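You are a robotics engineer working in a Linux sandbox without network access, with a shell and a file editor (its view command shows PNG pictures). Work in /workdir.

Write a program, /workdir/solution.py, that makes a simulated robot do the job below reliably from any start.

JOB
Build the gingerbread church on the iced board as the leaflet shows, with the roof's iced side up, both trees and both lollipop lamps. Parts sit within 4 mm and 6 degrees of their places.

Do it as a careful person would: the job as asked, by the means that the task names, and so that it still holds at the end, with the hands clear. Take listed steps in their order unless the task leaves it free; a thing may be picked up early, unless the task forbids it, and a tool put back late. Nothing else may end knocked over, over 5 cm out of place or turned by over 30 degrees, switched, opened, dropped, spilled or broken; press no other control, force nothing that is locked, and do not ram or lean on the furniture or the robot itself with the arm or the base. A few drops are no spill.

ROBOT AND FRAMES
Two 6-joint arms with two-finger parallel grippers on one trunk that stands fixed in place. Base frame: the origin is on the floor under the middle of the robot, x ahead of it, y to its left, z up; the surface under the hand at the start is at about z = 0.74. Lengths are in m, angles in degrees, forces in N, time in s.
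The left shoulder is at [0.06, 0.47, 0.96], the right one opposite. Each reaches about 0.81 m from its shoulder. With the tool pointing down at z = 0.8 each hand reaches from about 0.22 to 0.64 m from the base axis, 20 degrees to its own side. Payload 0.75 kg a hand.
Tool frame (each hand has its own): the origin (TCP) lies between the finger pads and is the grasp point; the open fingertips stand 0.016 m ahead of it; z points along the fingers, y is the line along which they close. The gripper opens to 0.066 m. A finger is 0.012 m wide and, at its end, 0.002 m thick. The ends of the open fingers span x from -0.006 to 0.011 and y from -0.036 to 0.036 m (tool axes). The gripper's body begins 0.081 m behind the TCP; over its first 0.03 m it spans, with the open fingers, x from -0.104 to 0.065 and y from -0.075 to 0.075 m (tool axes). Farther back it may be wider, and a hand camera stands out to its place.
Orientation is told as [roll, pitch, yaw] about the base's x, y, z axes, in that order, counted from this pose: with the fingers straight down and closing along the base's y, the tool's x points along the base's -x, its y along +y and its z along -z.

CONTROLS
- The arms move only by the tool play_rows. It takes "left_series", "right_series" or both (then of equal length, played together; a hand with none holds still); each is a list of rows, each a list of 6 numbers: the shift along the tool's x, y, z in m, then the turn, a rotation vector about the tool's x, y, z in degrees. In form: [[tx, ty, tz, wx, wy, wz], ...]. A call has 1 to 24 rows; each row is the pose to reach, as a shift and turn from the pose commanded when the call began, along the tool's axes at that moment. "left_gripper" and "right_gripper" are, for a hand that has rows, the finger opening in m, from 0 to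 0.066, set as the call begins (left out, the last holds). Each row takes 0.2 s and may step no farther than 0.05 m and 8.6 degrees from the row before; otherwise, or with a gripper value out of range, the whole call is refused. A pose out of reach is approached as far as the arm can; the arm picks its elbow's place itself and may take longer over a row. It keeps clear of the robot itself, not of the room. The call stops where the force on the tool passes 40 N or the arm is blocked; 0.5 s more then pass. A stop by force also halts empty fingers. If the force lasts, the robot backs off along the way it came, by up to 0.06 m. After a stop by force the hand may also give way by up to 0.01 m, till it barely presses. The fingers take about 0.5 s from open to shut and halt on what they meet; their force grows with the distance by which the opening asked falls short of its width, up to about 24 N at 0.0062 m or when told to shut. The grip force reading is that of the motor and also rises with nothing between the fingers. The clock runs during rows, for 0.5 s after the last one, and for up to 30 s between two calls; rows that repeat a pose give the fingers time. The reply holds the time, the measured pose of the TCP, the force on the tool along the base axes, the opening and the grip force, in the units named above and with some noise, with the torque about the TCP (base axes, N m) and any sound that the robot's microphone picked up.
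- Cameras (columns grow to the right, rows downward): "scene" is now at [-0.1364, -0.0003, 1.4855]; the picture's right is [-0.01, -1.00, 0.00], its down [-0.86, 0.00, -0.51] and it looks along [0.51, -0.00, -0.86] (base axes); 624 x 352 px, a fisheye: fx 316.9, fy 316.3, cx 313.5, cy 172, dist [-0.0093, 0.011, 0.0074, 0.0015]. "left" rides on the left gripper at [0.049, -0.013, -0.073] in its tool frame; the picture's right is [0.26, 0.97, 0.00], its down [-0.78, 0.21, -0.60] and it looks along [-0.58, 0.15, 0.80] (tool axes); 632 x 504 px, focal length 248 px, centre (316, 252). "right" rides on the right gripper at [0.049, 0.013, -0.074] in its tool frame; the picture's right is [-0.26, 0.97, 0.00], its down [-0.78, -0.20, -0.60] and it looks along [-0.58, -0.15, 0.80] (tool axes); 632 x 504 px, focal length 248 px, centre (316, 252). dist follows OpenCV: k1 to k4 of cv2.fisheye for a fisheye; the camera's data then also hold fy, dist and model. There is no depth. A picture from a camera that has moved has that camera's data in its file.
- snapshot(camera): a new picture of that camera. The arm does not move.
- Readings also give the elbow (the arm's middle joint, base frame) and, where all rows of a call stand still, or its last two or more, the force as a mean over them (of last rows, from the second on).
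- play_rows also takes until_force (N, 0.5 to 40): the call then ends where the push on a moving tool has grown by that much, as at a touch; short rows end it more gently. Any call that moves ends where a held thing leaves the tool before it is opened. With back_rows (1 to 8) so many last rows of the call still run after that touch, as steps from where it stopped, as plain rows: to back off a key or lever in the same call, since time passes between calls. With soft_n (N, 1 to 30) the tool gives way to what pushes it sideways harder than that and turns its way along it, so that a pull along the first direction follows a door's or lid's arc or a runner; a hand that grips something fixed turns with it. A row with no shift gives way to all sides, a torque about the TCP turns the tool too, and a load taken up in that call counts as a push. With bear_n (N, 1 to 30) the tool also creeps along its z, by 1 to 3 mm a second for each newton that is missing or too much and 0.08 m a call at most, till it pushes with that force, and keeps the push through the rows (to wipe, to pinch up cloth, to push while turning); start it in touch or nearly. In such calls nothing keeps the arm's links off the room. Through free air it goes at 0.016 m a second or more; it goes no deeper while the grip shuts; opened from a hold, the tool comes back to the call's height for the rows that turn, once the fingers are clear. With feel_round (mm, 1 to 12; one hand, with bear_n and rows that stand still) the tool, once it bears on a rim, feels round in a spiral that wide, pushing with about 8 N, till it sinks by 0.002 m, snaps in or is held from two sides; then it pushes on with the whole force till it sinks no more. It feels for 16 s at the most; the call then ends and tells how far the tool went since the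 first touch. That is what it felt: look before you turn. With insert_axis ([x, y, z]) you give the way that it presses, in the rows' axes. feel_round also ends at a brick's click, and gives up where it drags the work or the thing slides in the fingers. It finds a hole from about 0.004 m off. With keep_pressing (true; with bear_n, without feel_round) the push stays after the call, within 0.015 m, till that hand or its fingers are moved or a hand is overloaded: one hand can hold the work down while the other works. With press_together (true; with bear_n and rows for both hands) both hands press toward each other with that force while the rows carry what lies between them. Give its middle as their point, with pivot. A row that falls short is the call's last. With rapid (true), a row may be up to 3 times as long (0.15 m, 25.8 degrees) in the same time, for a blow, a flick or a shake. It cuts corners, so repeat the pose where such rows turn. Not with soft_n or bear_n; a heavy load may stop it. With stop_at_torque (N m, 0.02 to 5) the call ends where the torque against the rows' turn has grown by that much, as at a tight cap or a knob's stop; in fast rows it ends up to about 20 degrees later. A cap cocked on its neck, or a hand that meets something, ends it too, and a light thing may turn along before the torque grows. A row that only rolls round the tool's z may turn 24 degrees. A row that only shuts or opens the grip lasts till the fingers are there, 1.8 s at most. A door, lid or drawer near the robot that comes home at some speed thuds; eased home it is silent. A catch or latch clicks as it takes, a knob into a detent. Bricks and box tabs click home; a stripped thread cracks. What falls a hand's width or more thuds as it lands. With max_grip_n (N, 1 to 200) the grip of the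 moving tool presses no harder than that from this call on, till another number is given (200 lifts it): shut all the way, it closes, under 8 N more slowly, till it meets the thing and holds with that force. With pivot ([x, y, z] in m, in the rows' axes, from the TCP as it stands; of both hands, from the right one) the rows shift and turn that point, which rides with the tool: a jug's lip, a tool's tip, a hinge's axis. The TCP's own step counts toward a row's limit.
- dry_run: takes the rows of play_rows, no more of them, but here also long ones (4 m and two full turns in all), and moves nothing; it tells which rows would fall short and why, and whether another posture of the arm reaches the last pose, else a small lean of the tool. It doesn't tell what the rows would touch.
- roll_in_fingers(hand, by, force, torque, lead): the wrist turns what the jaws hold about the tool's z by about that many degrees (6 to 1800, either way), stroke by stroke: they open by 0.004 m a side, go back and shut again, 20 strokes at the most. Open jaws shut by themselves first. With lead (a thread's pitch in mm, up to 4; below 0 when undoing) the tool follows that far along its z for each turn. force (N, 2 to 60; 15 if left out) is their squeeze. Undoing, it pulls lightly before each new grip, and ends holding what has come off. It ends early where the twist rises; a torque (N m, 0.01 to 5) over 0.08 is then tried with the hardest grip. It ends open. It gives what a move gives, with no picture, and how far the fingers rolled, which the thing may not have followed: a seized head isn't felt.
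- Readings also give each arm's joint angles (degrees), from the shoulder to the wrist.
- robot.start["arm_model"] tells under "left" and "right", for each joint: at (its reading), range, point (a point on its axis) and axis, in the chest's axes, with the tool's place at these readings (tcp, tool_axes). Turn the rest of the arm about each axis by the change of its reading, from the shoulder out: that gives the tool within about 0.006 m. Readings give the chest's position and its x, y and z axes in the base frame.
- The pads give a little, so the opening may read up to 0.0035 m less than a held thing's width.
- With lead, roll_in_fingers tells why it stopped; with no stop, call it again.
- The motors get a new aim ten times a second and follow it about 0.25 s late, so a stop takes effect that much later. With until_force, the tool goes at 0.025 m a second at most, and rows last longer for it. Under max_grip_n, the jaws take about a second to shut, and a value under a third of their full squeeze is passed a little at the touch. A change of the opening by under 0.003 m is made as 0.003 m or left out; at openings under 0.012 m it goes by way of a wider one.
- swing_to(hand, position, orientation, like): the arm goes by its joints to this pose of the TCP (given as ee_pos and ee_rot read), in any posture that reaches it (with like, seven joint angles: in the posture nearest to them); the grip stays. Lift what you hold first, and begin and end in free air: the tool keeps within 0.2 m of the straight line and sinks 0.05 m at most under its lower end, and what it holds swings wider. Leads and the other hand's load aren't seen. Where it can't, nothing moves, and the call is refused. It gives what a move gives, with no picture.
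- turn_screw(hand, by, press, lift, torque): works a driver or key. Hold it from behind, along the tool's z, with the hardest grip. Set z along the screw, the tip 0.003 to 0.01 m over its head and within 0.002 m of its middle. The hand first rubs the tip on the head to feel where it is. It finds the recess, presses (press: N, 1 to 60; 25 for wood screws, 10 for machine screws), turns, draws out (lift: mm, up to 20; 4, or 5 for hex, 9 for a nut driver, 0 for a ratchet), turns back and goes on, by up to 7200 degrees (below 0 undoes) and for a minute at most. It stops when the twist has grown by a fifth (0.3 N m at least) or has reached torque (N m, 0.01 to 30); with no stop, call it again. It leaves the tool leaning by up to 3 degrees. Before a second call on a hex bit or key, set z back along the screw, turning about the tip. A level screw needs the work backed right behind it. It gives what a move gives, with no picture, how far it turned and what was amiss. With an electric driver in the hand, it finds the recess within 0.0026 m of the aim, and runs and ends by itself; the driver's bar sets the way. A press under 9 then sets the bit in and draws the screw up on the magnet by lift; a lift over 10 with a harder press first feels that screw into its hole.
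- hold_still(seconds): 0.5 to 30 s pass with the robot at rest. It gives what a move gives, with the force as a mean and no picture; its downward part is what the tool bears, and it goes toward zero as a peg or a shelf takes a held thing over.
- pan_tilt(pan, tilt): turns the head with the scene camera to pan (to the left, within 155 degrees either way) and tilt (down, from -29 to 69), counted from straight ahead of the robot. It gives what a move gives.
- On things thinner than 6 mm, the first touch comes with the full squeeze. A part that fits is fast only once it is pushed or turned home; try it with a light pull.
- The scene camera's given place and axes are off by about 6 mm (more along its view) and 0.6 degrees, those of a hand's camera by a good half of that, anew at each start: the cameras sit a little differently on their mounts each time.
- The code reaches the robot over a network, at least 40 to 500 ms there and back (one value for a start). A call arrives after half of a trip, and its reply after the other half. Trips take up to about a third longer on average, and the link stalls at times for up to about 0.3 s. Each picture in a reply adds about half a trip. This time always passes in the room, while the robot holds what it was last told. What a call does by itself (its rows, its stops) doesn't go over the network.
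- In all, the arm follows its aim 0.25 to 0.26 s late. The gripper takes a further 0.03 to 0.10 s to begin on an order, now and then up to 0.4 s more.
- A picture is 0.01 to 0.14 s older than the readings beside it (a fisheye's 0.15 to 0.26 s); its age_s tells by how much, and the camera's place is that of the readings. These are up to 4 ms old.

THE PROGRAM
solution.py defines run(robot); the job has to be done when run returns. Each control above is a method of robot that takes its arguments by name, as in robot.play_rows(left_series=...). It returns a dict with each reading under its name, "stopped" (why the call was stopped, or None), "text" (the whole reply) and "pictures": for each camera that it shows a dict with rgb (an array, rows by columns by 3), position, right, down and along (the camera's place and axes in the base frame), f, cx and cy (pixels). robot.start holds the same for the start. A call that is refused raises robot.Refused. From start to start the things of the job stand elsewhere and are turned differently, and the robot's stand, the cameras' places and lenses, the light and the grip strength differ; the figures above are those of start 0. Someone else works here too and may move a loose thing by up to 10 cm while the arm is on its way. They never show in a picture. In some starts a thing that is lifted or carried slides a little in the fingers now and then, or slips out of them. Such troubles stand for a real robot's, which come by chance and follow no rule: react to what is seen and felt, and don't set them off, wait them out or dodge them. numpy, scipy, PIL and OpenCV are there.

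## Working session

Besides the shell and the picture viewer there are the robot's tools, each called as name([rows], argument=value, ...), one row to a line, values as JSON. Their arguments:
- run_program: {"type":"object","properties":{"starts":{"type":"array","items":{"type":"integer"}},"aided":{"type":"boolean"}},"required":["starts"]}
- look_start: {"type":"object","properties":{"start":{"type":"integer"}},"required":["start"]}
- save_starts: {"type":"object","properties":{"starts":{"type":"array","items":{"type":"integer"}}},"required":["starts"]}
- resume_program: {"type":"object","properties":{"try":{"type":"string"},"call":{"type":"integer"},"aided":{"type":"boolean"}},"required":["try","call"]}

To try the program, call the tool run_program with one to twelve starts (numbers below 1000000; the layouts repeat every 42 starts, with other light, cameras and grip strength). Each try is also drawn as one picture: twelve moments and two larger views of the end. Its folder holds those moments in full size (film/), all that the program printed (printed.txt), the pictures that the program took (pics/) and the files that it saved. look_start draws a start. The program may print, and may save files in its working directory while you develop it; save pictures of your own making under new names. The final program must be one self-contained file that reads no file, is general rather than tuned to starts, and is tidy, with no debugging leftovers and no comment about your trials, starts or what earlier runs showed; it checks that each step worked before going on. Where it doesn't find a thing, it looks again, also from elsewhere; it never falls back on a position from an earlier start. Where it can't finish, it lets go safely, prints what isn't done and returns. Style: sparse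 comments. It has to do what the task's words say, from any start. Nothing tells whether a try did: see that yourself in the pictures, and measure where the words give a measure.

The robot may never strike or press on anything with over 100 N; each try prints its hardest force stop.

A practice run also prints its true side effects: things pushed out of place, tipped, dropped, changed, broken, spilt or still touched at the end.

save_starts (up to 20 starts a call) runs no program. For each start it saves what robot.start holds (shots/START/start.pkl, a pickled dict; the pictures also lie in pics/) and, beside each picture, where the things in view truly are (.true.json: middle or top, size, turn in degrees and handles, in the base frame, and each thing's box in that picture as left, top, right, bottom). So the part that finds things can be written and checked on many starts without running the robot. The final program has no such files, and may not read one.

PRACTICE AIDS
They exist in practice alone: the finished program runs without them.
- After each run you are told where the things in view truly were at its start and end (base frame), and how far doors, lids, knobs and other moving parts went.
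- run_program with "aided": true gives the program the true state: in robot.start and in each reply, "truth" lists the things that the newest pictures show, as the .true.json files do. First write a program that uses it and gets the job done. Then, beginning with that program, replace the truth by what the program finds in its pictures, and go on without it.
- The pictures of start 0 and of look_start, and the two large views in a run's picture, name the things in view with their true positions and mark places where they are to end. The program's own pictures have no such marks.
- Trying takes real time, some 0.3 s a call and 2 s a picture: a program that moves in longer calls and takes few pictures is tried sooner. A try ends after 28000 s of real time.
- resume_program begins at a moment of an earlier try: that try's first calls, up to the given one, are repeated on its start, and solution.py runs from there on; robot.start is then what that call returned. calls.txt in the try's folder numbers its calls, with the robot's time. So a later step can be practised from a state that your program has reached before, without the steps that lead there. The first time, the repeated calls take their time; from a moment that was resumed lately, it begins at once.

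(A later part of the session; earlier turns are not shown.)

run_program(starts=[252,253,254,255,256,257,258,259,260,261,262,263])

```text
start 252: the program ran to its end; ended at 3948 s after 1292 calls; force stops 0; side effects: none; picture: runs/076_start252/film.png
truly, at the start (base frame, m): iced cake board middle [0.511, 0.036, 0.751], turned -91.0 degrees; gingerbread gable middle [0.56, 0.43, 0.804], turned 0.0 degrees; nave wall middle [0.56, 0.296, 0.781], turned 0.0 degrees; roof panel middle [0.39, 0.43, 0.785], turned 0.0 degrees; tower wall middle [0.594, -0.174, 0.81], turned 2.0 degrees; tower wall middle [0.598, -0.308, 0.81], turned 2.0 degrees; cookie tree half middle [0.479, -0.178, 0.779], turned 2.0 degrees; cookie tree half middle [0.483, -0.312, 0.785], turned 2.0 degrees; lollipop middle [0.306, 0.5, 0.746], turned 135.0 degrees; gingerbread gable middle [0.56, 0.364, 0.804], turned 0.0 degrees; nave wall middle [0.56, 0.23, 0.781], turned 0.0 degrees; roof panel middle [0.39, 0.364, 0.785], turned 0.0 degrees; tower wall middle [0.596, -0.24, 0.81], turned 2.0 degrees; tower wall middle [0.6, -0.374, 0.81], turned 2.0 degrees; cookie tree half middle [0.481, -0.244, 0.779], turned 2.0 degrees; cookie tree half middle [0.486, -0.378, 0.785], turned 2.0 degrees
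truly, at the end (base frame, m): iced cake board middle [0.386, 0.047, 0.751], turned -83.0 degrees; gingerbread gable middle [0.414, 0.06, 0.806], turned -173.0 degrees; nave wall middle [0.382, 0.001, 0.783], turned -83.0 degrees; roof panel middle [0.391, 0.002, 0.836], turned -83.0 degrees; tower wall middle [0.411, 0.102, 0.812], turned -173.0 degrees; tower wall middle [0.428, 0.126, 0.812], turned 96.0 degrees; cookie tree half middle [0.322, 0.019, 0.781], turned 97.0 degrees; cookie tree half middle [0.322, 0.019, 0.787], turned -173.0 degrees; lollipop middle [0.313, 0.09, 0.784], turned 126.0 degrees; gingerbread gable middle [0.427, -0.049, 0.806], turned 7.0 degrees; nave wall middle [0.461, 0.01, 0.783], turned -83.0 degrees; roof panel middle [0.45, 0.007, 0.836], turned 97.0 degrees; tower wall middle [0.406, 0.144, 0.812], turned -173.0 degrees; tower wall middle [0.389, 0.121, 0.812], turned -83.0 degrees; cookie tree half middle [0.33, -0.059, 0.781], turned 97.0 degrees; cookie tree half middle [0.329, -0.058, 0.787], turned 7.0 degrees
Trying again: the gable is not where it was
Trying again: things do not look as expected around the held gable
Trying again: things do not look as expected around the held gable
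Trying again: things do not look as expected around the held gable
Trying again: things do not look as expected around the held gable
Trying again: things do not look as expected around the held gable
Trying again: the left arm stopped: stopped in row 17 (left hand): the held thing left the tool; the commanded pose is now the measured one
Trying again: the fingers missed the gable
Not done: cap sits askew.
Not done: spire sits askew.
Not done: cross sits askew.

start 253: the program ran to its end; ended at 2957 s after 1119 calls; force stops 0; side effects: none; picture: runs/076_start253/film.png
truly, at the start (base frame, m): iced cake board middle [0.439, 0.123, 0.751], turned -90.0 degrees; gingerbread gable middle [0.51, 0.53, 0.804], turned 0.0 degrees; nave wall middle [0.51, 0.396, 0.781], turned 0.0 degrees; roof panel middle [0.34, 0.53, 0.785], turned 0.0 degrees; tower wall middle [0.545, -0.066, 0.81], turned 0.0 degrees; tower wall middle [0.544, -0.2, 0.81], turned 0.0 degrees; cookie tree half middle [0.43, -0.066, 0.779], turned 0.0 degrees; cookie tree half middle [0.429, -0.2, 0.785], turned 0.0 degrees; lollipop middle [0.439, 0.579, 0.749], turned 52.0 degrees; gingerbread gable middle [0.51, 0.464, 0.804], turned 0.0 degrees; nave wall middle [0.51, 0.33, 0.781], turned 0.0 degrees; roof panel middle [0.34, 0.464, 0.785], turned 0.0 degrees; tower wall middle [0.545, -0.132, 0.81], turned 0.0 degrees; tower wall middle [0.544, -0.266, 0.81], turned 0.0 degrees; cookie tree half middle [0.43, -0.132, 0.779], turned 0.0 degrees; cookie tree half middle [0.429, -0.266, 0.785], turned 0.0 degrees
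truly, at the end (base frame, m): iced cake board middle [0.358, 0.124, 0.751], turned -90.0 degrees; gingerbread gable middle [0.388, 0.024, 0.806], turned -180.0 degrees; nave wall middle [0.348, 0.078, 0.783], turned -90.0 degrees; roof panel middle [0.358, 0.079, 0.836], turned -90.0 degrees; tower wall middle [0.389, 0.178, 0.812], turned 180.0 degrees; tower wall middle [0.407, 0.198, 0.812], turned -88.0 degrees; cookie tree half middle [0.291, 0.104, 0.781], turned -89.0 degrees; cookie tree half middle [0.291, 0.105, 0.787], turned 0.0 degrees; lollipop middle [0.289, 0.233, 0.784], turned -165.0 degrees; gingerbread gable middle [0.388, 0.134, 0.806], turned 0.0 degrees; roof panel middle [0.417, 0.081, 0.836], turned 90.0 degrees; tower wall middle [0.388, 0.218, 0.812], turned 179.0 degrees; tower wall middle [0.369, 0.198, 0.812], turned 92.0 degrees; cookie tree half middle [0.291, 0.026, 0.781], turned 91.0 degrees; cookie tree half middle [0.291, 0.026, 0.787], turned -180.0 degrees; lollipop middle [0.288, 0.176, 0.784], turned 153.0 degrees
Trying again: the lollipop is not where it was

start 254: the program ran to its end; ended at 2519 s after 1007 calls; force stops 0; side effects: none; picture: runs/076_start254/film.png
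truly, at the start (base frame, m): iced cake board middle [0.505, 0.03, 0.751], turned -90.0 degrees; gingerbread gable middle [0.56, 0.43, 0.804], turned 0.0 degrees; nave wall middle [0.56, 0.296, 0.781], turned 0.0 degrees; roof panel middle [0.39, 0.43, 0.785], turned 0.0 degrees; tower wall middle [0.6, -0.166, 0.81], turned 7.0 degrees; tower wall middle [0.616, -0.299, 0.81], turned 7.0 degrees; cookie tree half middle [0.486, -0.18, 0.779], turned 7.0 degrees; cookie tree half middle [0.502, -0.313, 0.785], turned 7.0 degrees; lollipop middle [0.442, 0.216, 0.757], turned 159.0 degrees; gingerbread gable middle [0.56, 0.364, 0.804], turned 0.0 degrees; nave wall middle [0.56, 0.23, 0.781], turned 0.0 degrees; roof panel middle [0.39, 0.364, 0.785], turned 0.0 degrees; tower wall middle [0.608, -0.232, 0.81], turned 7.0 degrees; tower wall middle [0.624, -0.365, 0.81], turned 7.0 degrees; cookie tree half middle [0.494, -0.245, 0.779], turned 7.0 degrees; cookie tree half middle [0.51, -0.378, 0.785], turned 7.0 degrees
truly, at the end (base frame, m): iced cake board middle [0.408, 0.032, 0.751], turned -88.0 degrees; gingerbread gable middle [0.441, -0.066, 0.806], turned -178.0 degrees; nave wall middle [0.4, -0.013, 0.783], turned -88.0 degrees; roof panel middle [0.41, -0.012, 0.836], turned -88.0 degrees; tower wall middle [0.437, 0.088, 0.812], turned -178.0 degrees; tower wall middle [0.456, 0.109, 0.812], turned 91.0 degrees; cookie tree half middle [0.34, 0.01, 0.781], turned 92.0 degrees; lollipop middle [0.339, 0.082, 0.784], turned 31.0 degrees; gingerbread gable middle [0.437, 0.043, 0.806], turned 2.0 degrees; nave wall middle [0.478, -0.01, 0.783], turned -88.0 degrees; roof panel middle [0.469, -0.009, 0.836], turned 92.0 degrees; tower wall middle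 [0.436, 0.127, 0.812], turned -178.0 degrees; tower wall middle [0.416, 0.107, 0.812], turned -89.0 degrees; cookie tree half middle [0.343, -0.069, 0.781], turned -88.0 degrees; cookie tree half middle [0.342, -0.069, 0.787], turned 3.0 degrees; lollipop middle [0.336, 0.141, 0.784], turned 16.0 degrees
Trying again: the fingers missed the lollipop

start 255: the program ran to its end; ended at 3781 s after 1324 calls; force stops 0; side effects: none; picture: runs/076_start255/film.png
truly, at the start (base frame, m): iced cake board middle [0.405, 0.03, 0.751], turned -90.0 degrees; gingerbread gable middle [0.46, 0.43, 0.804], turned 0.0 degrees; nave wall middle [0.46, 0.296, 0.781], turned 0.0 degrees; roof panel middle [0.29, 0.43, 0.785], turned 0.0 degrees; tower wall middle [0.506, -0.162, 0.81], turned 5.0 degrees; tower wall middle [0.517, -0.296, 0.81], turned 5.0 degrees; cookie tree half middle [0.391, -0.172, 0.779], turned 5.0 degrees; cookie tree half middle [0.402, -0.306, 0.785], turned 5.0 degrees; lollipop middle [0.267, 0.218, 0.757], turned -19.0 degrees; gingerbread gable middle [0.46, 0.364, 0.804], turned 0.0 degrees; nave wall middle [0.46, 0.23, 0.781], turned 0.0 degrees; roof panel middle [0.29, 0.364, 0.785], turned 0.0 degrees; tower wall middle [0.511, -0.228, 0.81], turned 5.0 degrees; tower wall middle [0.523, -0.362, 0.81], turned 5.0 degrees; cookie tree half middle [0.397, -0.238, 0.779], turned 5.0 degrees; cookie tree half middle [0.408, -0.371, 0.785], turned 5.0 degrees
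truly, at the end (base frame, m): iced cake board middle [0.36, 0.031, 0.751], turned -90.0 degrees; gingerbread gable middle [0.39, -0.069, 0.806], turned -180.0 degrees; nave wall middle [0.35, -0.014, 0.783], turned 90.0 degrees; roof panel middle [0.36, -0.012, 0.836], turned -90.0 degrees; tower wall middle [0.39, 0.085, 0.812], turned 1.0 degrees; tower wall middle [0.412, 0.105, 0.812], turned 90.0 degrees; cookie tree half middle [0.292, 0.01, 0.781], turned 90.0 degrees; cookie tree half middle [0.292, 0.009, 0.787], turned 1.0 degrees; lollipop middle [0.292, 0.141, 0.784], turned 3.0 degrees; gingerbread gable middle [0.389, 0.041, 0.806], turned -180.0 degrees; nave wall middle [0.43, -0.014, 0.783], turned -90.0 degrees; roof panel middle [0.419, -0.013, 0.836], turned 90.0 degrees; tower wall middle [0.39, 0.126, 0.812], turned -180.0 degrees; tower wall middle [0.371, 0.105, 0.812], turned -89.0 degrees; cookie tree half middle [0.292, -0.068, 0.781], turned -89.0 degrees; cookie tree half middle [0.293, -0.068, 0.787], turned 1.0 degrees

start 256: the program ran to its end; ended at 3195 s after 1218 calls; force stops 0; side effects: none; picture: runs/076_start256/film.png
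truly, at the start (base frame, m): iced cake board middle [0.512, 0.081, 0.751], turned -88.0 degrees; gingerbread gable middle [0.56, 0.48, 0.804], turned 0.0 degrees; nave wall middle [0.56, 0.346, 0.781], turned 0.0 degrees; roof panel middle [0.39, 0.48, 0.785], turned 0.0 degrees; tower wall middle [0.569, -0.12, 0.81], turned 0.0 degrees; tower wall middle [0.57, -0.254, 0.81], turned 0.0 degrees; cookie tree half middle [0.454, -0.121, 0.779], turned 0.0 degrees; cookie tree half middle [0.455, -0.255, 0.785], turned 0.0 degrees; gingerbread gable middle [0.56, 0.414, 0.804], turned 0.0 degrees; nave wall middle [0.56, 0.28, 0.781], turned 0.0 degrees; roof panel middle [0.39, 0.414, 0.785], turned 0.0 degrees; tower wall middle [0.57, -0.186, 0.81], turned 0.0 degrees; tower wall middle [0.571, -0.32, 0.81], turned 0.0 degrees; cookie tree half middle [0.455, -0.187, 0.779], turned 0.0 degrees; cookie tree half middle [0.456, -0.321, 0.785], turned 0.0 degrees; lollipop middle [0.383, 0.315, 0.757], turned 96.0 degrees
truly, at the end (base frame, m): iced cake board middle [0.391, 0.08, 0.751], turned -89.0 degrees; gingerbread gable middle [0.421, -0.019, 0.806], turned 0.0 degrees; nave wall middle [0.382, 0.035, 0.783], turned -90.0 degrees; roof panel middle [0.391, 0.037, 0.836], turned -90.0 degrees; tower wall middle [0.419, 0.136, 0.812], turned -178.0 degrees; tower wall middle [0.44, 0.157, 0.812], turned -90.0 degrees; cookie tree half middle [0.323, 0.059, 0.781], turned -89.0 degrees; cookie tree half middle [0.322, 0.058, 0.787], turned 1.0 degrees; lollipop middle [0.321, 0.189, 0.784], turned -32.0 degrees; gingerbread gable middle [0.421, 0.091, 0.806], turned 0.0 degrees; nave wall middle [0.46, 0.036, 0.783], turned -90.0 degrees; roof panel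 middle [0.451, 0.037, 0.836], turned 90.0 degrees; tower wall middle [0.419, 0.176, 0.812], turned -179.0 degrees; tower wall middle [0.399, 0.155, 0.812], turned 90.0 degrees; cookie tree half middle [0.323, -0.018, 0.781], turned 91.0 degrees; cookie tree half middle [0.324, -0.018, 0.787], turned 1.0 degrees

start 257: the program ran to its end; ended at 2058 s after 717 calls; force stops 0; side effects: none; picture: runs/076_start257/film.png
truly, at the start (base frame, m): iced cake board middle [0.36, 0.137, 0.751], turned 93.0 degrees; gingerbread gable middle [0.46, 0.53, 0.804], turned 0.0 degrees; nave wall middle [0.46, 0.396, 0.781], turned 0.0 degrees; roof panel middle [0.29, 0.53, 0.785], turned 0.0 degrees; tower wall middle [0.484, -0.073, 0.81], turned -3.0 degrees; tower wall middle [0.478, -0.207, 0.81], turned -3.0 degrees; cookie tree half middle [0.369, -0.068, 0.779], turned -3.0 degrees; cookie tree half middle [0.363, -0.202, 0.785], turned -3.0 degrees; lollipop middle [0.25, 0.33, 0.782], turned -90.0 degrees; gingerbread gable middle [0.46, 0.464, 0.804], turned 0.0 degrees; nave wall middle [0.46, 0.33, 0.781], turned 0.0 degrees; roof panel middle [0.29, 0.464, 0.785], turned 0.0 degrees; tower wall middle [0.481, -0.139, 0.81], turned -3.0 degrees; tower wall middle [0.474, -0.273, 0.81], turned -3.0 degrees; cookie tree half middle [0.366, -0.134, 0.779], turned -3.0 degrees; cookie tree half middle [0.36, -0.267, 0.785], turned -3.0 degrees
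truly, at the end (base frame, m): iced cake board middle [0.36, 0.137, 0.751], turned 93.0 degrees; gingerbread gable middle [0.325, 0.235, 0.806], turned -177.0 degrees; nave wall middle [0.367, 0.182, 0.783], turned 93.0 degrees; roof panel middle [0.357, 0.18, 0.836], turned 93.0 degrees; tower wall middle [0.334, 0.08, 0.812], turned 3.0 degrees; tower wall middle [0.315, 0.06, 0.812], turned -88.0 degrees; cookie tree half middle [0.363, -0.202, 0.785], turned -3.0 degrees; lollipop middle [0.25, 0.33, 0.782], turned -90.0 degrees; gingerbread gable middle [0.33, 0.125, 0.806], turned -177.0 degrees; nave wall middle [0.288, 0.179, 0.783], turned 93.0 degrees; roof panel middle [0.298, 0.179, 0.836], turned -87.0 degrees; tower wall middle [0.335, 0.041, 0.812], turned 3.0 degrees; tower wall middle [0.355, 0.062, 0.812], turned 93.0 degrees; cookie tree half middle [0.366, -0.134, 0.779], turned -3.0 degrees; cookie tree half middle [0.36, -0.268, 0.785], turned -3.0 degrees; lollipop middle [0.289, 0.323, 0.757], turned -37.0 degrees
Trying again: the fingers missed the candy cane
Trying again: the candy cane is not where it was
Trying again: the fingers missed the candy cane
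Trying again: the fingers missed the candy cane
Trying again: the fingers missed the candy cane
Trying again: the fingers missed the candy cane
Trying again: the fingers missed the candy cane
Giving up: the candy cane could not be put in its place
Not done: candy cane is not in its place.
Not done: cross is not in its place.
Not done: lower tree half is not in its place.
Not done: lower tree half is not in its place.
Not done: upper tree half is not in its place.
Not done: upper tree half is not in its place.
Not done: lollipop is not in its place.
Not done: lollipop is not in its place.

start 258: the program ran to its end; ended at 2328 s after 975 calls; force stops 0; side effects: none; picture: runs/076_start258/film.png
truly, at the start (base frame, m): iced cake board middle [0.502, 0.041, 0.751], turned -89.0 degrees; gingerbread gable middle [0.56, 0.43, 0.804], turned 0.0 degrees; nave wall middle [0.56, 0.296, 0.781], turned 0.0 degrees; roof panel middle [0.39, 0.43, 0.785], turned 0.0 degrees; tower wall middle [0.571, -0.163, 0.81], turned 1.0 degrees; tower wall middle [0.574, -0.297, 0.81], turned 1.0 degrees; cookie tree half middle [0.456, -0.165, 0.779], turned 1.0 degrees; cookie tree half middle [0.459, -0.299, 0.785], turned 1.0 degrees; lollipop middle [0.316, 0.172, 0.746], turned 38.0 degrees; gingerbread gable middle [0.56, 0.364, 0.804], turned 0.0 degrees; nave wall middle [0.56, 0.23, 0.781], turned 0.0 degrees; roof panel middle [0.39, 0.364, 0.785], turned 0.0 degrees; tower wall middle [0.572, -0.229, 0.81], turned 1.0 degrees; tower wall middle [0.575, -0.363, 0.81], turned 1.0 degrees; cookie tree half middle [0.457, -0.231, 0.779], turned 1.0 degrees; cookie tree half middle [0.46, -0.365, 0.785], turned 1.0 degrees
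truly, at the end (base frame, m): iced cake board middle [0.403, 0.043, 0.751], turned -88.0 degrees; gingerbread gable middle [0.436, -0.055, 0.806], turned -178.0 degrees; nave wall middle [0.394, -0.003, 0.783], turned -88.0 degrees; roof panel middle [0.404, -0.001, 0.836], turned -88.0 degrees; tower wall middle [0.431, 0.098, 0.812], turned -178.0 degrees; tower wall middle [0.45, 0.12, 0.812], turned 91.0 degrees; cookie tree half middle [0.335, 0.021, 0.781], turned 92.0 degrees; cookie tree half middle [0.335, 0.022, 0.787], turned -178.0 degrees; lollipop middle [0.331, 0.149, 0.784], turned -72.0 degrees; gingerbread gable middle [0.432, 0.054, 0.806], turned -178.0 degrees; nave wall middle [0.474, 0.001, 0.783], turned -88.0 degrees; tower wall middle [0.429, 0.138, 0.812], turned -179.0 degrees; tower wall middle [0.409, 0.118, 0.812], turned 91.0 degrees; cookie tree half middle [0.337, -0.057, 0.781], turned -88.0 degrees; cookie tree half middle [0.338, -0.057, 0.787], turned 2.0 degrees; lollipop middle [0.333, 0.095, 0.784], turned 33.0 degrees

start 259: the program ran to its end; ended at 3180 s after 1215 calls; force stops 0; side effects: none; picture: runs/076_start259/film.png
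truly, at the start (base frame, m): iced cake board middle [0.405, 0.13, 0.751], turned -90.0 degrees; gingerbread gable middle [0.46, 0.53, 0.804], turned 0.0 degrees; nave wall middle [0.46, 0.396, 0.781], turned 0.0 degrees; roof panel middle [0.29, 0.53, 0.785], turned 0.0 degrees; tower wall middle [0.492, -0.068, 0.81], turned 4.0 degrees; tower wall middle [0.502, -0.202, 0.81], turned 4.0 degrees; cookie tree half middle [0.377, -0.076, 0.779], turned 4.0 degrees; cookie tree half middle [0.387, -0.21, 0.785], turned 4.0 degrees; lollipop middle [0.282, 0.341, 0.757], turned 164.0 degrees; gingerbread gable middle [0.46, 0.464, 0.804], turned 0.0 degrees; nave wall middle [0.46, 0.33, 0.781], turned 0.0 degrees; roof panel middle [0.29, 0.464, 0.785], turned 0.0 degrees; tower wall middle [0.497, -0.134, 0.81], turned 4.0 degrees; tower wall middle [0.507, -0.267, 0.81], turned 4.0 degrees; cookie tree half middle [0.382, -0.142, 0.779], turned 4.0 degrees; cookie tree half middle [0.392, -0.276, 0.785], turned 4.0 degrees
truly, at the end (base frame, m): iced cake board middle [0.353, 0.131, 0.751], turned -90.0 degrees; gingerbread gable middle [0.382, 0.031, 0.806], turned 180.0 degrees; nave wall middle [0.343, 0.086, 0.783], turned -90.0 degrees; roof panel middle [0.353, 0.087, 0.836], turned -90.0 degrees; tower wall middle [0.384, 0.185, 0.812], turned -180.0 degrees; tower wall middle [0.403, 0.206, 0.812], turned -90.0 degrees; cookie tree half middle [0.286, 0.111, 0.781], turned 90.0 degrees; cookie tree half middle [0.285, 0.11, 0.787], turned 180.0 degrees; lollipop middle [0.285, 0.241, 0.784], turned -12.0 degrees; gingerbread gable middle [0.382, 0.141, 0.806], turned 0.0 degrees; roof panel middle [0.412, 0.086, 0.836], turned 90.0 degrees; tower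 wall middle [0.384, 0.225, 0.812], turned -179.0 degrees; tower wall middle [0.364, 0.204, 0.812], turned -90.0 degrees; cookie tree half middle [0.285, 0.033, 0.781], turned -89.0 degrees; cookie tree half middle [0.285, 0.033, 0.787], turned -179.0 degrees; lollipop middle [0.285, 0.183, 0.784], turned 153.0 degrees
Trying again: the left arm stopped: out of reach

start 260: the program ran to its end; ended at 370 s after 142 calls; force stops 0; side effects: none; picture: runs/076_start260/film.png
truly, at the start (base frame, m): iced cake board middle [0.497, 0.036, 0.751], turned -92.0 degrees; gingerbread gable middle [0.56, 0.43, 0.804], turned 0.0 degrees; nave wall middle [0.56, 0.296, 0.781], turned 0.0 degrees; roof panel middle [0.39, 0.43, 0.785], turned 0.0 degrees; tower wall middle [0.59, -0.169, 0.81], turned -2.0 degrees; tower wall middle [0.586, -0.303, 0.81], turned -2.0 degrees; cookie tree half middle [0.475, -0.166, 0.779], turned -2.0 degrees; cookie tree half middle [0.471, -0.3, 0.785], turned -2.0 degrees; lollipop middle [0.345, 0.264, 0.757], turned 82.0 degrees; gingerbread gable middle [0.56, 0.364, 0.804], turned 0.0 degrees; nave wall middle [0.56, 0.23, 0.781], turned 0.0 degrees; roof panel middle [0.39, 0.364, 0.785], turned 0.0 degrees; tower wall middle [0.588, -0.235, 0.81], turned -2.0 degrees; tower wall middle [0.584, -0.369, 0.81], turned -2.0 degrees; cookie tree half middle [0.473, -0.232, 0.779], turned -2.0 degrees; cookie tree half middle [0.469, -0.365, 0.785], turned -2.0 degrees
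truly, at the end (base frame, m): iced cake board middle [0.497, 0.036, 0.751], turned -92.0 degrees; gingerbread gable middle [0.56, 0.43, 0.804], turned 0.0 degrees; nave wall middle [0.56, 0.296, 0.781], turned 0.0 degrees; roof panel middle [0.39, 0.43, 0.785], turned 0.0 degrees; tower wall middle [0.59, -0.169, 0.81], turned -2.0 degrees; tower wall middle [0.586, -0.303, 0.81], turned -2.0 degrees; cookie tree half middle [0.475, -0.166, 0.779], turned -2.0 degrees; cookie tree half middle [0.471, -0.3, 0.785], turned -2.0 degrees; lollipop middle [0.345, 0.264, 0.757], turned 82.0 degrees; gingerbread gable middle [0.56, 0.364, 0.804], turned 0.0 degrees; nave wall middle [0.56, 0.23, 0.781], turned 0.0 degrees; roof panel middle [0.39, 0.364, 0.785], turned 0.0 degrees; tower wall middle [0.588, -0.235, 0.81], turned -2.0 degrees; tower wall middle [0.584, -0.369, 0.81], turned -2.0 degrees; cookie tree half middle [0.473, -0.232, 0.779], turned -2.0 degrees; cookie tree half middle [0.469, -0.365, 0.785], turned -2.0 degrees
Giving up: the right camera's pictures do not agree
Not done: gable is not in its place.
Not done: gable is not in its place.
Not done: nave wall is not in its place.
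Not done: nave wall is not in its place.
Not done: lower tower wall is not in its place.
Not done: lower tower wall is not in its place.
Not done: upper tower wall is not in its place.
Not done: upper tower wall is not in its place.
Not done: roof panel is not in its place.
Not done: roof panel is not in its place.
Not done: cap is not in its place.
Not done: candy cane is not in its place.
Not done: spire is not in its place.
Not done: cross is not in its place.
Not done: lower tree half is not in its place.
Not done: lower tree half is not in its place.
Not done: upper tree half is not in its place.
Not done: upper tree half is not in its place.
Not done: lollipop is not in its place.
Not done: lollipop is not in its place.

start 261: the program ran to its end; ended at 2404 s after 967 calls; force stops 0; side effects: none; picture: runs/076_start261/film.png
truly, at the start (base frame, m): iced cake board middle [0.42, 0.021, 0.751], turned -85.0 degrees; gingerbread gable middle [0.46, 0.43, 0.804], turned 0.0 degrees; nave wall middle [0.46, 0.296, 0.781], turned 0.0 degrees; roof panel middle [0.29, 0.43, 0.785], turned 0.0 degrees; tower wall middle [0.47, -0.176, 0.81], turned 3.0 degrees; tower wall middle [0.477, -0.31, 0.81], turned 3.0 degrees; cookie tree half middle [0.355, -0.182, 0.779], turned 3.0 degrees; cookie tree half middle [0.362, -0.316, 0.785], turned 3.0 degrees; lollipop middle [0.368, 0.221, 0.757], turned -93.0 degrees; gingerbread gable middle [0.46, 0.364, 0.804], turned 0.0 degrees; nave wall middle [0.46, 0.23, 0.781], turned 0.0 degrees; roof panel middle [0.29, 0.364, 0.785], turned 0.0 degrees; tower wall middle [0.474, -0.242, 0.81], turned 3.0 degrees; tower wall middle [0.481, -0.376, 0.81], turned 3.0 degrees; cookie tree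 half middle [0.359, -0.248, 0.779], turned 3.0 degrees; cookie tree half middle [0.366, -0.382, 0.785], turned 3.0 degrees
truly, at the end (base frame, m): iced cake board middle [0.371, 0.042, 0.751], turned -86.0 degrees; gingerbread gable middle [0.409, -0.056, 0.806], turned -176.0 degrees; nave wall middle [0.365, -0.004, 0.783], turned -86.0 degrees; roof panel middle [0.375, -0.003, 0.836], turned -86.0 degrees; tower wall middle [0.396, 0.099, 0.812], turned 5.0 degrees; tower wall middle [0.415, 0.121, 0.812], turned 94.0 degrees; cookie tree half middle [0.305, 0.016, 0.781], turned 94.0 degrees; cookie tree half middle [0.304, 0.017, 0.787], turned -176.0 degrees; lollipop middle [0.298, 0.09, 0.784], turned 35.0 degrees; gingerbread gable middle [0.401, 0.053, 0.806], turned -176.0 degrees; nave wall middle [0.444, 0.001, 0.783], turned -86.0 degrees; roof panel middle [0.434, 0.0, 0.836], turned 94.0 degrees; tower wall middle [0.394, 0.138, 0.812], turned -176.0 degrees; tower wall middle [0.374, 0.118, 0.812], turned 93.0 degrees; cookie tree half middle [0.311, -0.062, 0.781], turned -86.0 degrees; cookie tree half middle [0.31, -0.061, 0.787], turned 4.0 degrees

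start 262: the program ran to its end; ended at 3019 s after 1139 calls; force stops 0; side effects: none; picture: runs/076_start262/film.png
truly, at the start (base frame, m): iced cake board middle [0.474, 0.139, 0.751], turned -90.0 degrees; gingerbread gable middle [0.51, 0.53, 0.804], turned 0.0 degrees; nave wall middle [0.51, 0.396, 0.781], turned 0.0 degrees; roof panel middle [0.34, 0.53, 0.785], turned 0.0 degrees; tower wall middle [0.522, -0.067, 0.81], turned 0.0 degrees; tower wall middle [0.522, -0.201, 0.81], turned 0.0 degrees; cookie tree half middle [0.407, -0.067, 0.779], turned 0.0 degrees; cookie tree half middle [0.407, -0.201, 0.785], turned 0.0 degrees; lollipop middle [0.323, 0.317, 0.757], turned -32.0 degrees; gingerbread gable middle [0.51, 0.464, 0.804], turned 0.0 degrees; nave wall middle [0.51, 0.33, 0.781], turned 0.0 degrees; roof panel middle [0.34, 0.464, 0.785], turned 0.0 degrees; tower wall middle [0.522, -0.133, 0.81], turned 0.0 degrees; tower wall middle [0.522, -0.267, 0.81], turned 0.0 degrees; cookie tree half middle [0.407, -0.133, 0.779], turned 0.0 degrees; cookie tree half middle [0.407, -0.267, 0.785], turned 0.0 degrees
truly, at the end (base frame, m): iced cake board middle [0.359, 0.139, 0.751], turned -90.0 degrees; gingerbread gable middle [0.389, 0.039, 0.806], turned -180.0 degrees; nave wall middle [0.349, 0.094, 0.783], turned -90.0 degrees; roof panel middle [0.359, 0.093, 0.836], turned -90.0 degrees; tower wall middle [0.389, 0.193, 0.812], turned 179.0 degrees; tower wall middle [0.409, 0.213, 0.812], turned 90.0 degrees; cookie tree half middle [0.291, 0.119, 0.781], turned -91.0 degrees; cookie tree half middle [0.292, 0.12, 0.787], turned 179.0 degrees; lollipop middle [0.291, 0.193, 0.784], turned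 -161.0 degrees; gingerbread gable middle [0.389, 0.149, 0.806], turned 0.0 degrees; roof panel middle [0.418, 0.094, 0.836], turned 90.0 degrees; tower wall middle [0.389, 0.233, 0.812], turned 179.0 degrees; tower wall middle [0.37, 0.214, 0.812], turned -90.0 degrees; cookie tree half middle [0.291, 0.04, 0.781], turned -90.0 degrees; cookie tree half middle [0.291, 0.041, 0.787], turned 180.0 degrees; lollipop middle [0.291, 0.248, 0.784], turned -20.0 degrees

start 263: the program ran to its end; ended at 3490 s after 1028 calls; force stops 0; side effects: none; picture: runs/076_start263/film.png
truly, at the start (base frame, m): iced cake board middle [0.517, -0.059, 0.751], turned -90.0 degrees; gingerbread gable middle [0.56, 0.33, 0.804], turned 0.0 degrees; nave wall middle [0.56, 0.196, 0.781], turned 0.0 degrees; roof panel middle [0.39, 0.33, 0.785], turned 0.0 degrees; tower wall middle [0.595, -0.27, 0.81], turned 0.0 degrees; tower wall middle [0.595, -0.404, 0.81], turned 0.0 degrees; cookie tree half middle [0.48, -0.27, 0.779], turned 0.0 degrees; cookie tree half middle [0.48, -0.404, 0.785], turned 0.0 degrees; lollipop middle [0.382, 0.228, 0.757], turned -55.0 degrees; gingerbread gable middle [0.56, 0.264, 0.804], turned 0.0 degrees; nave wall middle [0.56, 0.13, 0.781], turned 0.0 degrees; roof panel middle [0.39, 0.264, 0.785], turned 0.0 degrees; tower wall middle [0.595, -0.336, 0.81], turned 0.0 degrees; tower wall middle [0.595, -0.47, 0.81], turned 0.0 degrees; cookie tree half middle [0.48, -0.336, 0.779], turned 0.0 degrees; cookie tree half middle [0.48, -0.47, 0.785], turned 0.0 degrees
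truly, at the end (base frame, m): iced cake board middle [0.418, -0.051, 0.751], turned -84.0 degrees; gingerbread gable middle [0.459, -0.151, 0.806], turned -174.0 degrees; nave wall middle [0.414, -0.098, 0.783], turned -83.0 degrees; roof panel middle [0.424, -0.097, 0.836], turned -84.0 degrees; tower wall middle [0.441, 0.007, 0.812], turned 7.0 degrees; tower wall middle [0.459, 0.029, 0.812], turned 98.0 degrees; cookie tree half middle [0.48, -0.27, 0.779], turned 0.0 degrees; cookie tree half middle [0.48, -0.404, 0.785], turned 0.0 degrees; lollipop middle [0.383, 0.226, 0.757], turned -55.0 degrees; gingerbread gable middle [0.447, -0.038, 0.806], turned 6.0 degrees; nave wall middle [0.493, -0.089, 0.783], turned -83.0 degrees; roof panel middle [0.494, -0.106, 0.827], turned 79.0 degrees; tower wall middle [0.436, 0.047, 0.812], turned 7.0 degrees; tower wall middle [0.419, 0.025, 0.812], turned 98.0 degrees; cookie tree half middle [0.48, -0.336, 0.779], turned 0.0 degrees; cookie tree half middle [0.48, -0.47, 0.785], turned 0.0 degrees
Trying again: the fingers missed the candy cane
Trying again: the fingers missed the candy cane
Trying again: the fingers missed the candy cane
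Trying again: the fingers missed the candy cane
Trying again: the roof panel was not found
Trying again: the roof panel was not found
Trying again: the roof panel was not found
Trying again: the roof panel was not found
Giving up: the roof panel could not be put in its place
Not done: roof panel is not in its place.
Not done: candy cane is not in its place.
Not done: spire is not in its place.
Not done: cross is not in its place.
Not done: lower tree half is not in its place.
Not done: lower tree half is not in its place.
Not done: upper tree half is not in its place.
Not done: upper tree half is not in its place.
Not done: lollipop is not in its place.
Not done: lollipop is not in its place.
```

```bash
cd /workdir; cp -r src bak/src_076; ls runs/076_start257 | head; ls runs/076_start257/pics | wc -l; ls runs/076_start257/pics | tail -5; head -c 1500 runs/076_start257/calls.txt; cat runs/076_start257/pics/$(ls runs/076_start257/pics | grep json | tail -1); cat src/e_world.py
```

```text
calls.txt
film
film.png
pics
printed.txt
solution.py
400
767_left.png
769_left.json
769_left.png
773_left.json
773_left.png
1 1.4 s swing_to
2 3.6 s swing_to
3 5.2 s pan_tilt
4 5.6 s snapshot
5 7.9 s pan_tilt
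6 8.3 s snapshot
7 10.8 s pan_tilt
8 11.2 s snapshot
9 17.3 s play_rows
10 17.7 s snapshot
11 25.2 s play_rows
12 25.6 s snapshot
13 34.6 s play_rows
14 35.0 s snapshot
15 42.5 s play_rows
16 43.0 s snapshot
17 51.4 s play_rows
18 51.8 s snapshot
19 58.0 s play_rows
20 58.4 s snapshot
21 63.1 s play_rows
22 68.5 s play_rows
23 69.0 s snapshot
24 80.7 s play_rows
25 81.1 s snapshot
26 90.2 s play_rows
27 90.7 s snapshot
28 95.8 s play_rows
29 96.3 s snapshot
30 100.3 s play_rows
31 100.7 s snapshot
32 104.2 s play_rows
33 104.6 s snapshot
34 110.7 s play_rows
35 117.1 s play_rows
36 118.6 s play_rows
37 119.0 s snapshot
38 126.3 s play_rows
39 126.8 s snapshot
40 134.0 s play_rows
41 137.3 s play_rows
42 137.7 s snapshot
43 146.5 s play_rows
44 154.0 s play_rows
45 154.4 s snapshot
46 156.4 s play_rows
47 158.5 s play_rows
48 161.1 s play_rows
49 163.8 s play_rows
50 166.7 s play_rows
51 173.4 s play_rows
52 177.4 s play_rows
53 177.8 s snapshot
54 185.8 s play_rows
55 186.2 s snapshot
56 189.6 s play_rows
57 190.0 s snapshot
58 192.9 s play_rows
59 194.2 s play_rows
60 195.5 s play_rows
61 196.0 s snapshot
62 198.0 s play_rows
63 199.9 s play_rows
64 201.7 s play_rows
65 204.8 s play_rows
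66 205.2 s snapshot
67 206.2 s snapshot
68 212.8 s play_rows
69 215.0 s play_rows
70 220.2 s play_rows
71 223.2 s play_rows
72 223.7 s snapshot
73 227.3 s play_rows
74 229.4 s play_rows
75 231.9 s play_rows
{"position": [0.3226, 0.3394, 0.9211], "right": [0.9636, 0.1891, -0.1889], "down": [0.1666, 0.1275, 0.9777], "along": [0.2089, -0.9736, 0.0913], "f": 248.3, "cx": 316.0, "cy": 252.0, "age_s": 0.03}

# ---------------------------------------------------------------- the estimate of where everything is

def spread(degrees, mm):
    return np.r_[np.ones(3) * degrees * DEG, np.ones(3) * mm * MM]


def level(degrees, mm, tilt=0.05, height=0.1):
    """The spread of a thing that rests on a level top."""
    return spread((tilt, tilt, degrees), (mm, mm, height))


def sight_error(body, eye):
    """The covariance that one picture leaves at best: little across the line of sight, more along it."""
    ray, radius, A = body.middle - eye[:3, 3], body.shape.radius, adjoint(moved(EYE, body.middle))
    depth, along = 0.2 * MM * min(norm(ray) / radius, 6), np.outer(unit(ray), unit(ray))
    tilt = depth / max(radius, 50 * MM)
    return A @ (block_diag(tilt ** 2 * (np.eye(3) - along), depth ** 2 * along) + np.diag(spread(0.08, 0.12) ** 2)) @ A.T


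class Body:
    """Something with a pose relative to its parent, and six places in the world's covariance."""

    def __init__(self, world, kind, parent, local, sigma, shape=None):
        self.kind, self.parent, self.local, self.shape = kind, parent, local, shape or SHAPES.get(kind)
        self.slot = slice(6 * len(world.bodies), 6 * len(world.bodies) + 6)
        self.known, self.fit, self.seen, self.strikes = True, 0.0, 0, 0
        world.bodies.append(self)
        world.P = np.pad(world.P, (0, 6))
        world.loosen(self, sigma)

    @property
    def pose(self):
        return self.parent.pose @ self.local if self.parent else self.local

    @property
    def middle(self):
        return apply(self.pose, self.shape.middle)

    def twists(self):
        return adjoint(self.pose)

    def nudged(self, local, step):
        return local @ expm(step)


class Joints(Body):
    """The tool pose as read, corrected by an offset per joint (kept in `local`)."""

    def __init__(self, world, side):
        super().__init__(world, 'joints', None, np.zeros(6), np.repeat([0.9, 3.5], 3) * DEG)
        self.side, self.q = side, np.zeros(6)

    @property
    def pose(self):
        return forward(self.side, self.q + self.local)

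    def twists(self):
        return joint_twists(self.side, self.q + self.local)

    def nudged(self, local, step):
        return local + step


class World:
    """A Kalman filter over all poses, updated by fitting the shapes' edges to pictures."""

    FAIR, GOOD = 0.35, 0.5

    def __init__(self):
        self.bodies, self.hands, self.P = [], [], np.zeros((0, 0))

    def loosen(self, body, sigma, frame=None):
        """Adds a spread, given in the body's own axes or in those of the pose `frame`."""
        A = np.diag(sigma) if frame is None else adjoint(inv(body.pose) @ frame) * sigma
        self.P[body.slot, body.slot] += A @ A.T

    def save(self):
        return self.P.copy(), [(b.parent, b.local, b.known) for b in self.bodies]

    def load(self, saved):
        self.P = saved[0].copy()
        for b, state in zip(self.bodies, saved[1]):
            b.parent, b.local, b.known = state

    def attach(self, body, parent, T, sigma, frame=None):
        """Forgets what was known of the body and puts it at the pose T."""
        body.parent, body.local, body.known = parent, inv(parent.pose) @ T if parent else T, True
        self.P[body.slot], self.P[:, body.slot] = 0, 0
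        self.loosen(body, sigma, frame)

    def detach(self, body):
        """Lets the body stand by itself, keeping what ties its error to that of the others."""
        F = np.eye(len(self.P))
        F[body.slot] = adjoint(inv(body.pose)) @ self.jacobian(body)
        body.parent, body.local, self.P = None, body.pose, F @ self.P @ F.T

    def fade(self, body, keep, sigma):
        body.local = expm(keep * logm(body.local))
        self.P[body.slot] *= keep
        self.P[:, body.slot] *= keep
        self.loosen(body, sigma * np.sqrt(1 - keep ** 2))

    def jacobian(self, body):
        J = np.zeros((6, len(self.P)))
        while body:
            J[:, body.slot], body = body.twists(), body.parent
        return J

    def covariance(self, body, seen_from):
        """Of the body's pose relative to another body, in its own axes."""
        J = adjoint(inv(body.pose)) @ (self.jacobian(body) - self.jacobian(seen_from))
        return J @ self.P @ J.T

    def placed(self, without=()):
        return [(b.shape, b.pose) for b in self.bodies if b.shape and b.known and b not in without]

    def scenery(self, eye):
        robot = [(s, T) for hand in self.hands for s, T in hand.placed() if s is not PALM_SHAPE or apart(T, eye)[0] > 120]
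        return Scenery(self.placed() + robot, eye[:3, 3])

    def outlines(self, picture, camera, bodies, span):
        eye = camera.pose
        scenery = self.scenery(eye)
        found = {b: Outline(b.shape, b.pose, picture, eye, scenery) for b in bodies}
        found = {b: o for b, o in found.items() if len(o.hue) >= 10}
        for o in found.values() if span else ():
            o.search(picture, span)
        return found

    def doubt(self, body, camera, outline):
        """How far, in pixels, the outline may lie from where it is expected."""
        J = outline.jacobian @ (self.jacobian(body) - self.jacobian(camera))
        return np.percentile(np.sqrt(np.abs(dot(J @ self.P, J))), 90)

    def absorb(self, picture, camera, bodies):
        """Updates by the sure bodies first, then by the others, leaving out those that don't fit."""
        for b in self.bodies:
            b.fit, b.seen = 0.0, 0
        waiting = [b for b in bodies if b.known]
        while found := self.outlines(picture, camera, waiting, 0):
            sure, saved = [b for b, o in found.items() if self.doubt(b, camera, o) < 3.5], self.save()
            group, least = (sure, self.FAIR) if sure else (list(found), self.GOOD - 0.05)
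            guess = None if sure else self.coarse_step(picture, camera, group)
            while group:
                self.update(picture, camera, group, guess=guess)
                if all(b.fit > least for b in group):
                    break
                self.load(saved)
                group = [b for b in group if b.fit > least]
            waiting = [b for b in found if b not in (sure or group or found)]

    def agreement(self):
        """How well the last picture fitted as a whole."""
        return sum(b.fit * b.seen for b in self.bodies) / (sum(b.seen for b in self.bodies) + 10)

    def overlap(self, body, T, others):
        """How deep, in mm, the body at the pose T would be in the others."""
        pairs = [pair for b in others for pair in ((b, body, inv(b.pose) @ T), (body, b, inv(T) @ b.pose))]
        return -min((a.shape.clearance(b.shape.skin, at, 1) for a, b, at in pairs), default=0)

    def refit(self, picture, camera, body, sigma, frame):
        """Looks farther afield for a body that doesn't fit; keeps the result only if it is possible and clearly better."""
        saved, before = self.save(), (body.fit, body.seen)
        others = [b for b in self.bodies if body.parent and body.parent in (b, b.parent) and b is not body and b.shape and b.known]
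        limit = 1.6 + max(self.overlap(body, body.pose, others) - 1, 0)
        for scale in (0.4, 1, 2)[:1 + body.seen // 40]:  # A few edges would fit anywhere.
            self.loosen(body, scale * sigma, frame)
            self.update(picture, camera, [body], guess=self.coarse_step(picture, camera, [body]))
            better = body.fit > max(self.GOOD, before[0] + 0.12) and body.seen > 0.5 * before[1]
            if better and self.overlap(body, body.pose, others) < limit:
                return
            self.load(saved)
        body.fit, body.seen = before

    def find_ends(self, picture, camera, cane):
        """Places the cane along its axis, if its colours show from above and are as long as it is."""
        eye, outward = apply(inv(cane.pose), camera.pose[:3, 3]), np.arange(45, 85, 0.5)
        line = apply(cane.pose, unit(eye * [1, 1, 0]) * 5.9 * MM + np.outer(np.r_[outward, -outward], [0, 0, MM]))
        pixels, rays = picture.pixels(camera.pose, line).reshape(2, -1, 2), line - camera.pose[:3, 3]
        shown = picture.shows(pixels) & (self.scenery(camera.pose).cast(unit(rays))[0] > norm(rays) - 5 * MM).reshape(2, -1)
        red = picture.colours(pixels)[..., 0] + 1
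        bright = np.minimum(red / np.median(red[:, :20], axis=1, keepdims=True), 1)
        ends = outward[np.cumsum(picture.hue_at(pixels, np.full(len(outward), RED), 0.7) * bright ** 2 - 0.5, axis=1).argmax(1)]
        plain = abs(eye[2]) < 85 * MM and unit(rays[0])[2] < -0.6 and shown[np.abs(outward - ends[:, None]) < 4].all()
        if plain and abs(ends.sum() - 130) < 2.2:
            cane.local, k = cane.local @ shift(z=(ends[0] - ends[1]) / 2), cane.slot.stop - 1
            self.P[k], self.P[:, k] = 0, 0
            self.P[k, k] = (0.5 * MM) ** 2

    def update(self, picture, camera, bodies, spans=(7, 3), guess=None):
        """Fits the bodies' edges; `guess` is a first step for the whole state. Returns the outlines used."""
        before = [b.local for b in self.bodies]
        step, P, found = np.zeros(len(self.P)) if guess is None else guess, self.P, {}
        for span in spans:
            self.restore(before, step)
            found = self.outlines(picture, camera, bodies, span)
            if not found:
                break
            G = np.concatenate([self.jacobian(b) - self.jacobian(camera) for b in found])
            prior, start = G @ self.P @ G.T, (G @ step).reshape(-1, 6)
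            blocks = [slice(6 * k, 6 * k + 6) for k in range(len(found))]
            widths = []
            for (b, o), k in zip(found.items(), blocks):
                prior[k, k] += sight_error(b, camera.pose)
                widths.append(np.clip(1.5 * np.sqrt(dot(o.jacobian @ prior[k, k], o.jacobian)), 0.9, span / 2))
            twist = start
            for relax in (1, 1, 0.7, 0.5, 0.35, 0.2, 0) if span > 3 else (1, 0.5, 0, 0):
                H, g = np.zeros_like(prior), np.zeros(len(prior))
                for (b, o), k, width, t, t0 in zip(found.items(), blocks, widths, twist, start):
                    sigma = 0.9 + relax * (width - 0.9)
                    target, o.weight = o.match(o.jacobian @ (t - t0), sigma)
                    weighted = o.jacobian.T * (o.weight * o.trust / sigma ** 2)
                    H[k, k], g[k] = weighted @ o.jacobian, weighted @ (target + o.jacobian @ t0)
                gain = np.linalg.solve(np.eye(len(g)) + H @ prior, np.c_[g, H])
                twist = (prior @ gain[:, 0]).reshape(-1, 6)
            PG = self.P @ G.T
            step, P = PG @ gain[:, 0], self.P - PG @ gain[:, 1:] @ PG.T
        self.restore(before, step)
        self.P = (P + P.T) / 2
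        for b in bodies:
            b.fit, b.seen = (found[b].quality(), len(found[b].hue)) if b in found else (0.0, 0)
        return found

    def restore(self, locals_, step):
        for b, local in zip(self.bodies, locals_):
            b.local = b.nudged(local, step[b.slot])

    def coarse_step(self, picture, camera, bodies):
        """Draws states from the spread and homes in on those in which the outlines have their hues inside only."""
        found, rng = self.outlines(picture, camera, bodies, 0), np.random.default_rng(0)
        samples = [(b, o, k) for b, o in found.items() for k in np.nonzero(o.behind != o.hue)[0]]
        if len(samples) < 10:
            return None
        samples = [samples[k] for k in rng.choice(len(samples), 260, p=share([len(o.hue) ** -0.5 for _, o, _ in samples]))]
        X, normal, hue = (np.array([getattr(o, name)[k] for _, o, k in samples]) for name in ('X', 'normal', 'hue'))
        values, vectors = np.linalg.eigh(self.P)
        root = vectors * np.sqrt(np.maximum(values, 0))
        twists = {b: ((self.jacobian(b) - self.jacobian(camera)) @ root).T for b in found}
        moves = np.concatenate([np.cross(twists[b][:, :3], o.X[k]) + twists[b][:, 3:] for b, o, k in samples], axis=1)
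        modes = np.linalg.eigh(moves @ moves.T)[1][:, -min(6 * len(found), 9):].T
        moves, best = (modes @ moves).astype(np.float32), np.zeros((1, len(modes)))
        wide = int(np.clip(max(self.doubt(b, camera, o) for b, o in found.items()) / 5, 2.5, 6))
        for scale, blur, count in ((1.2, wide + 0.5, 700 * wide), (0.4, wide + 0.5, 400 * wide), (0.25, 2.5, 800),
                                   (0.15, 1.5, 600), (0.08, 1.5, 400), (0.05, 1, 300)):
            z = np.r_[best, best[rng.integers(len(best), size=count)] + scale * rng.standard_normal((count, len(modes)))]
            pixels, out = picture.pixels(camera.pose, X + (z @ moves).reshape(len(z), -1, 3)), (1 + 0.6 * blur) * normal
            score = picture.hue_at(pixels - out, hue, blur) - picture.hue_at(pixels + out, hue, blur)
            best = z[np.argsort(0.002 * dot(z, z) - score.mean(1))[:12]]
        return root @ (best[0] @ modes)
```

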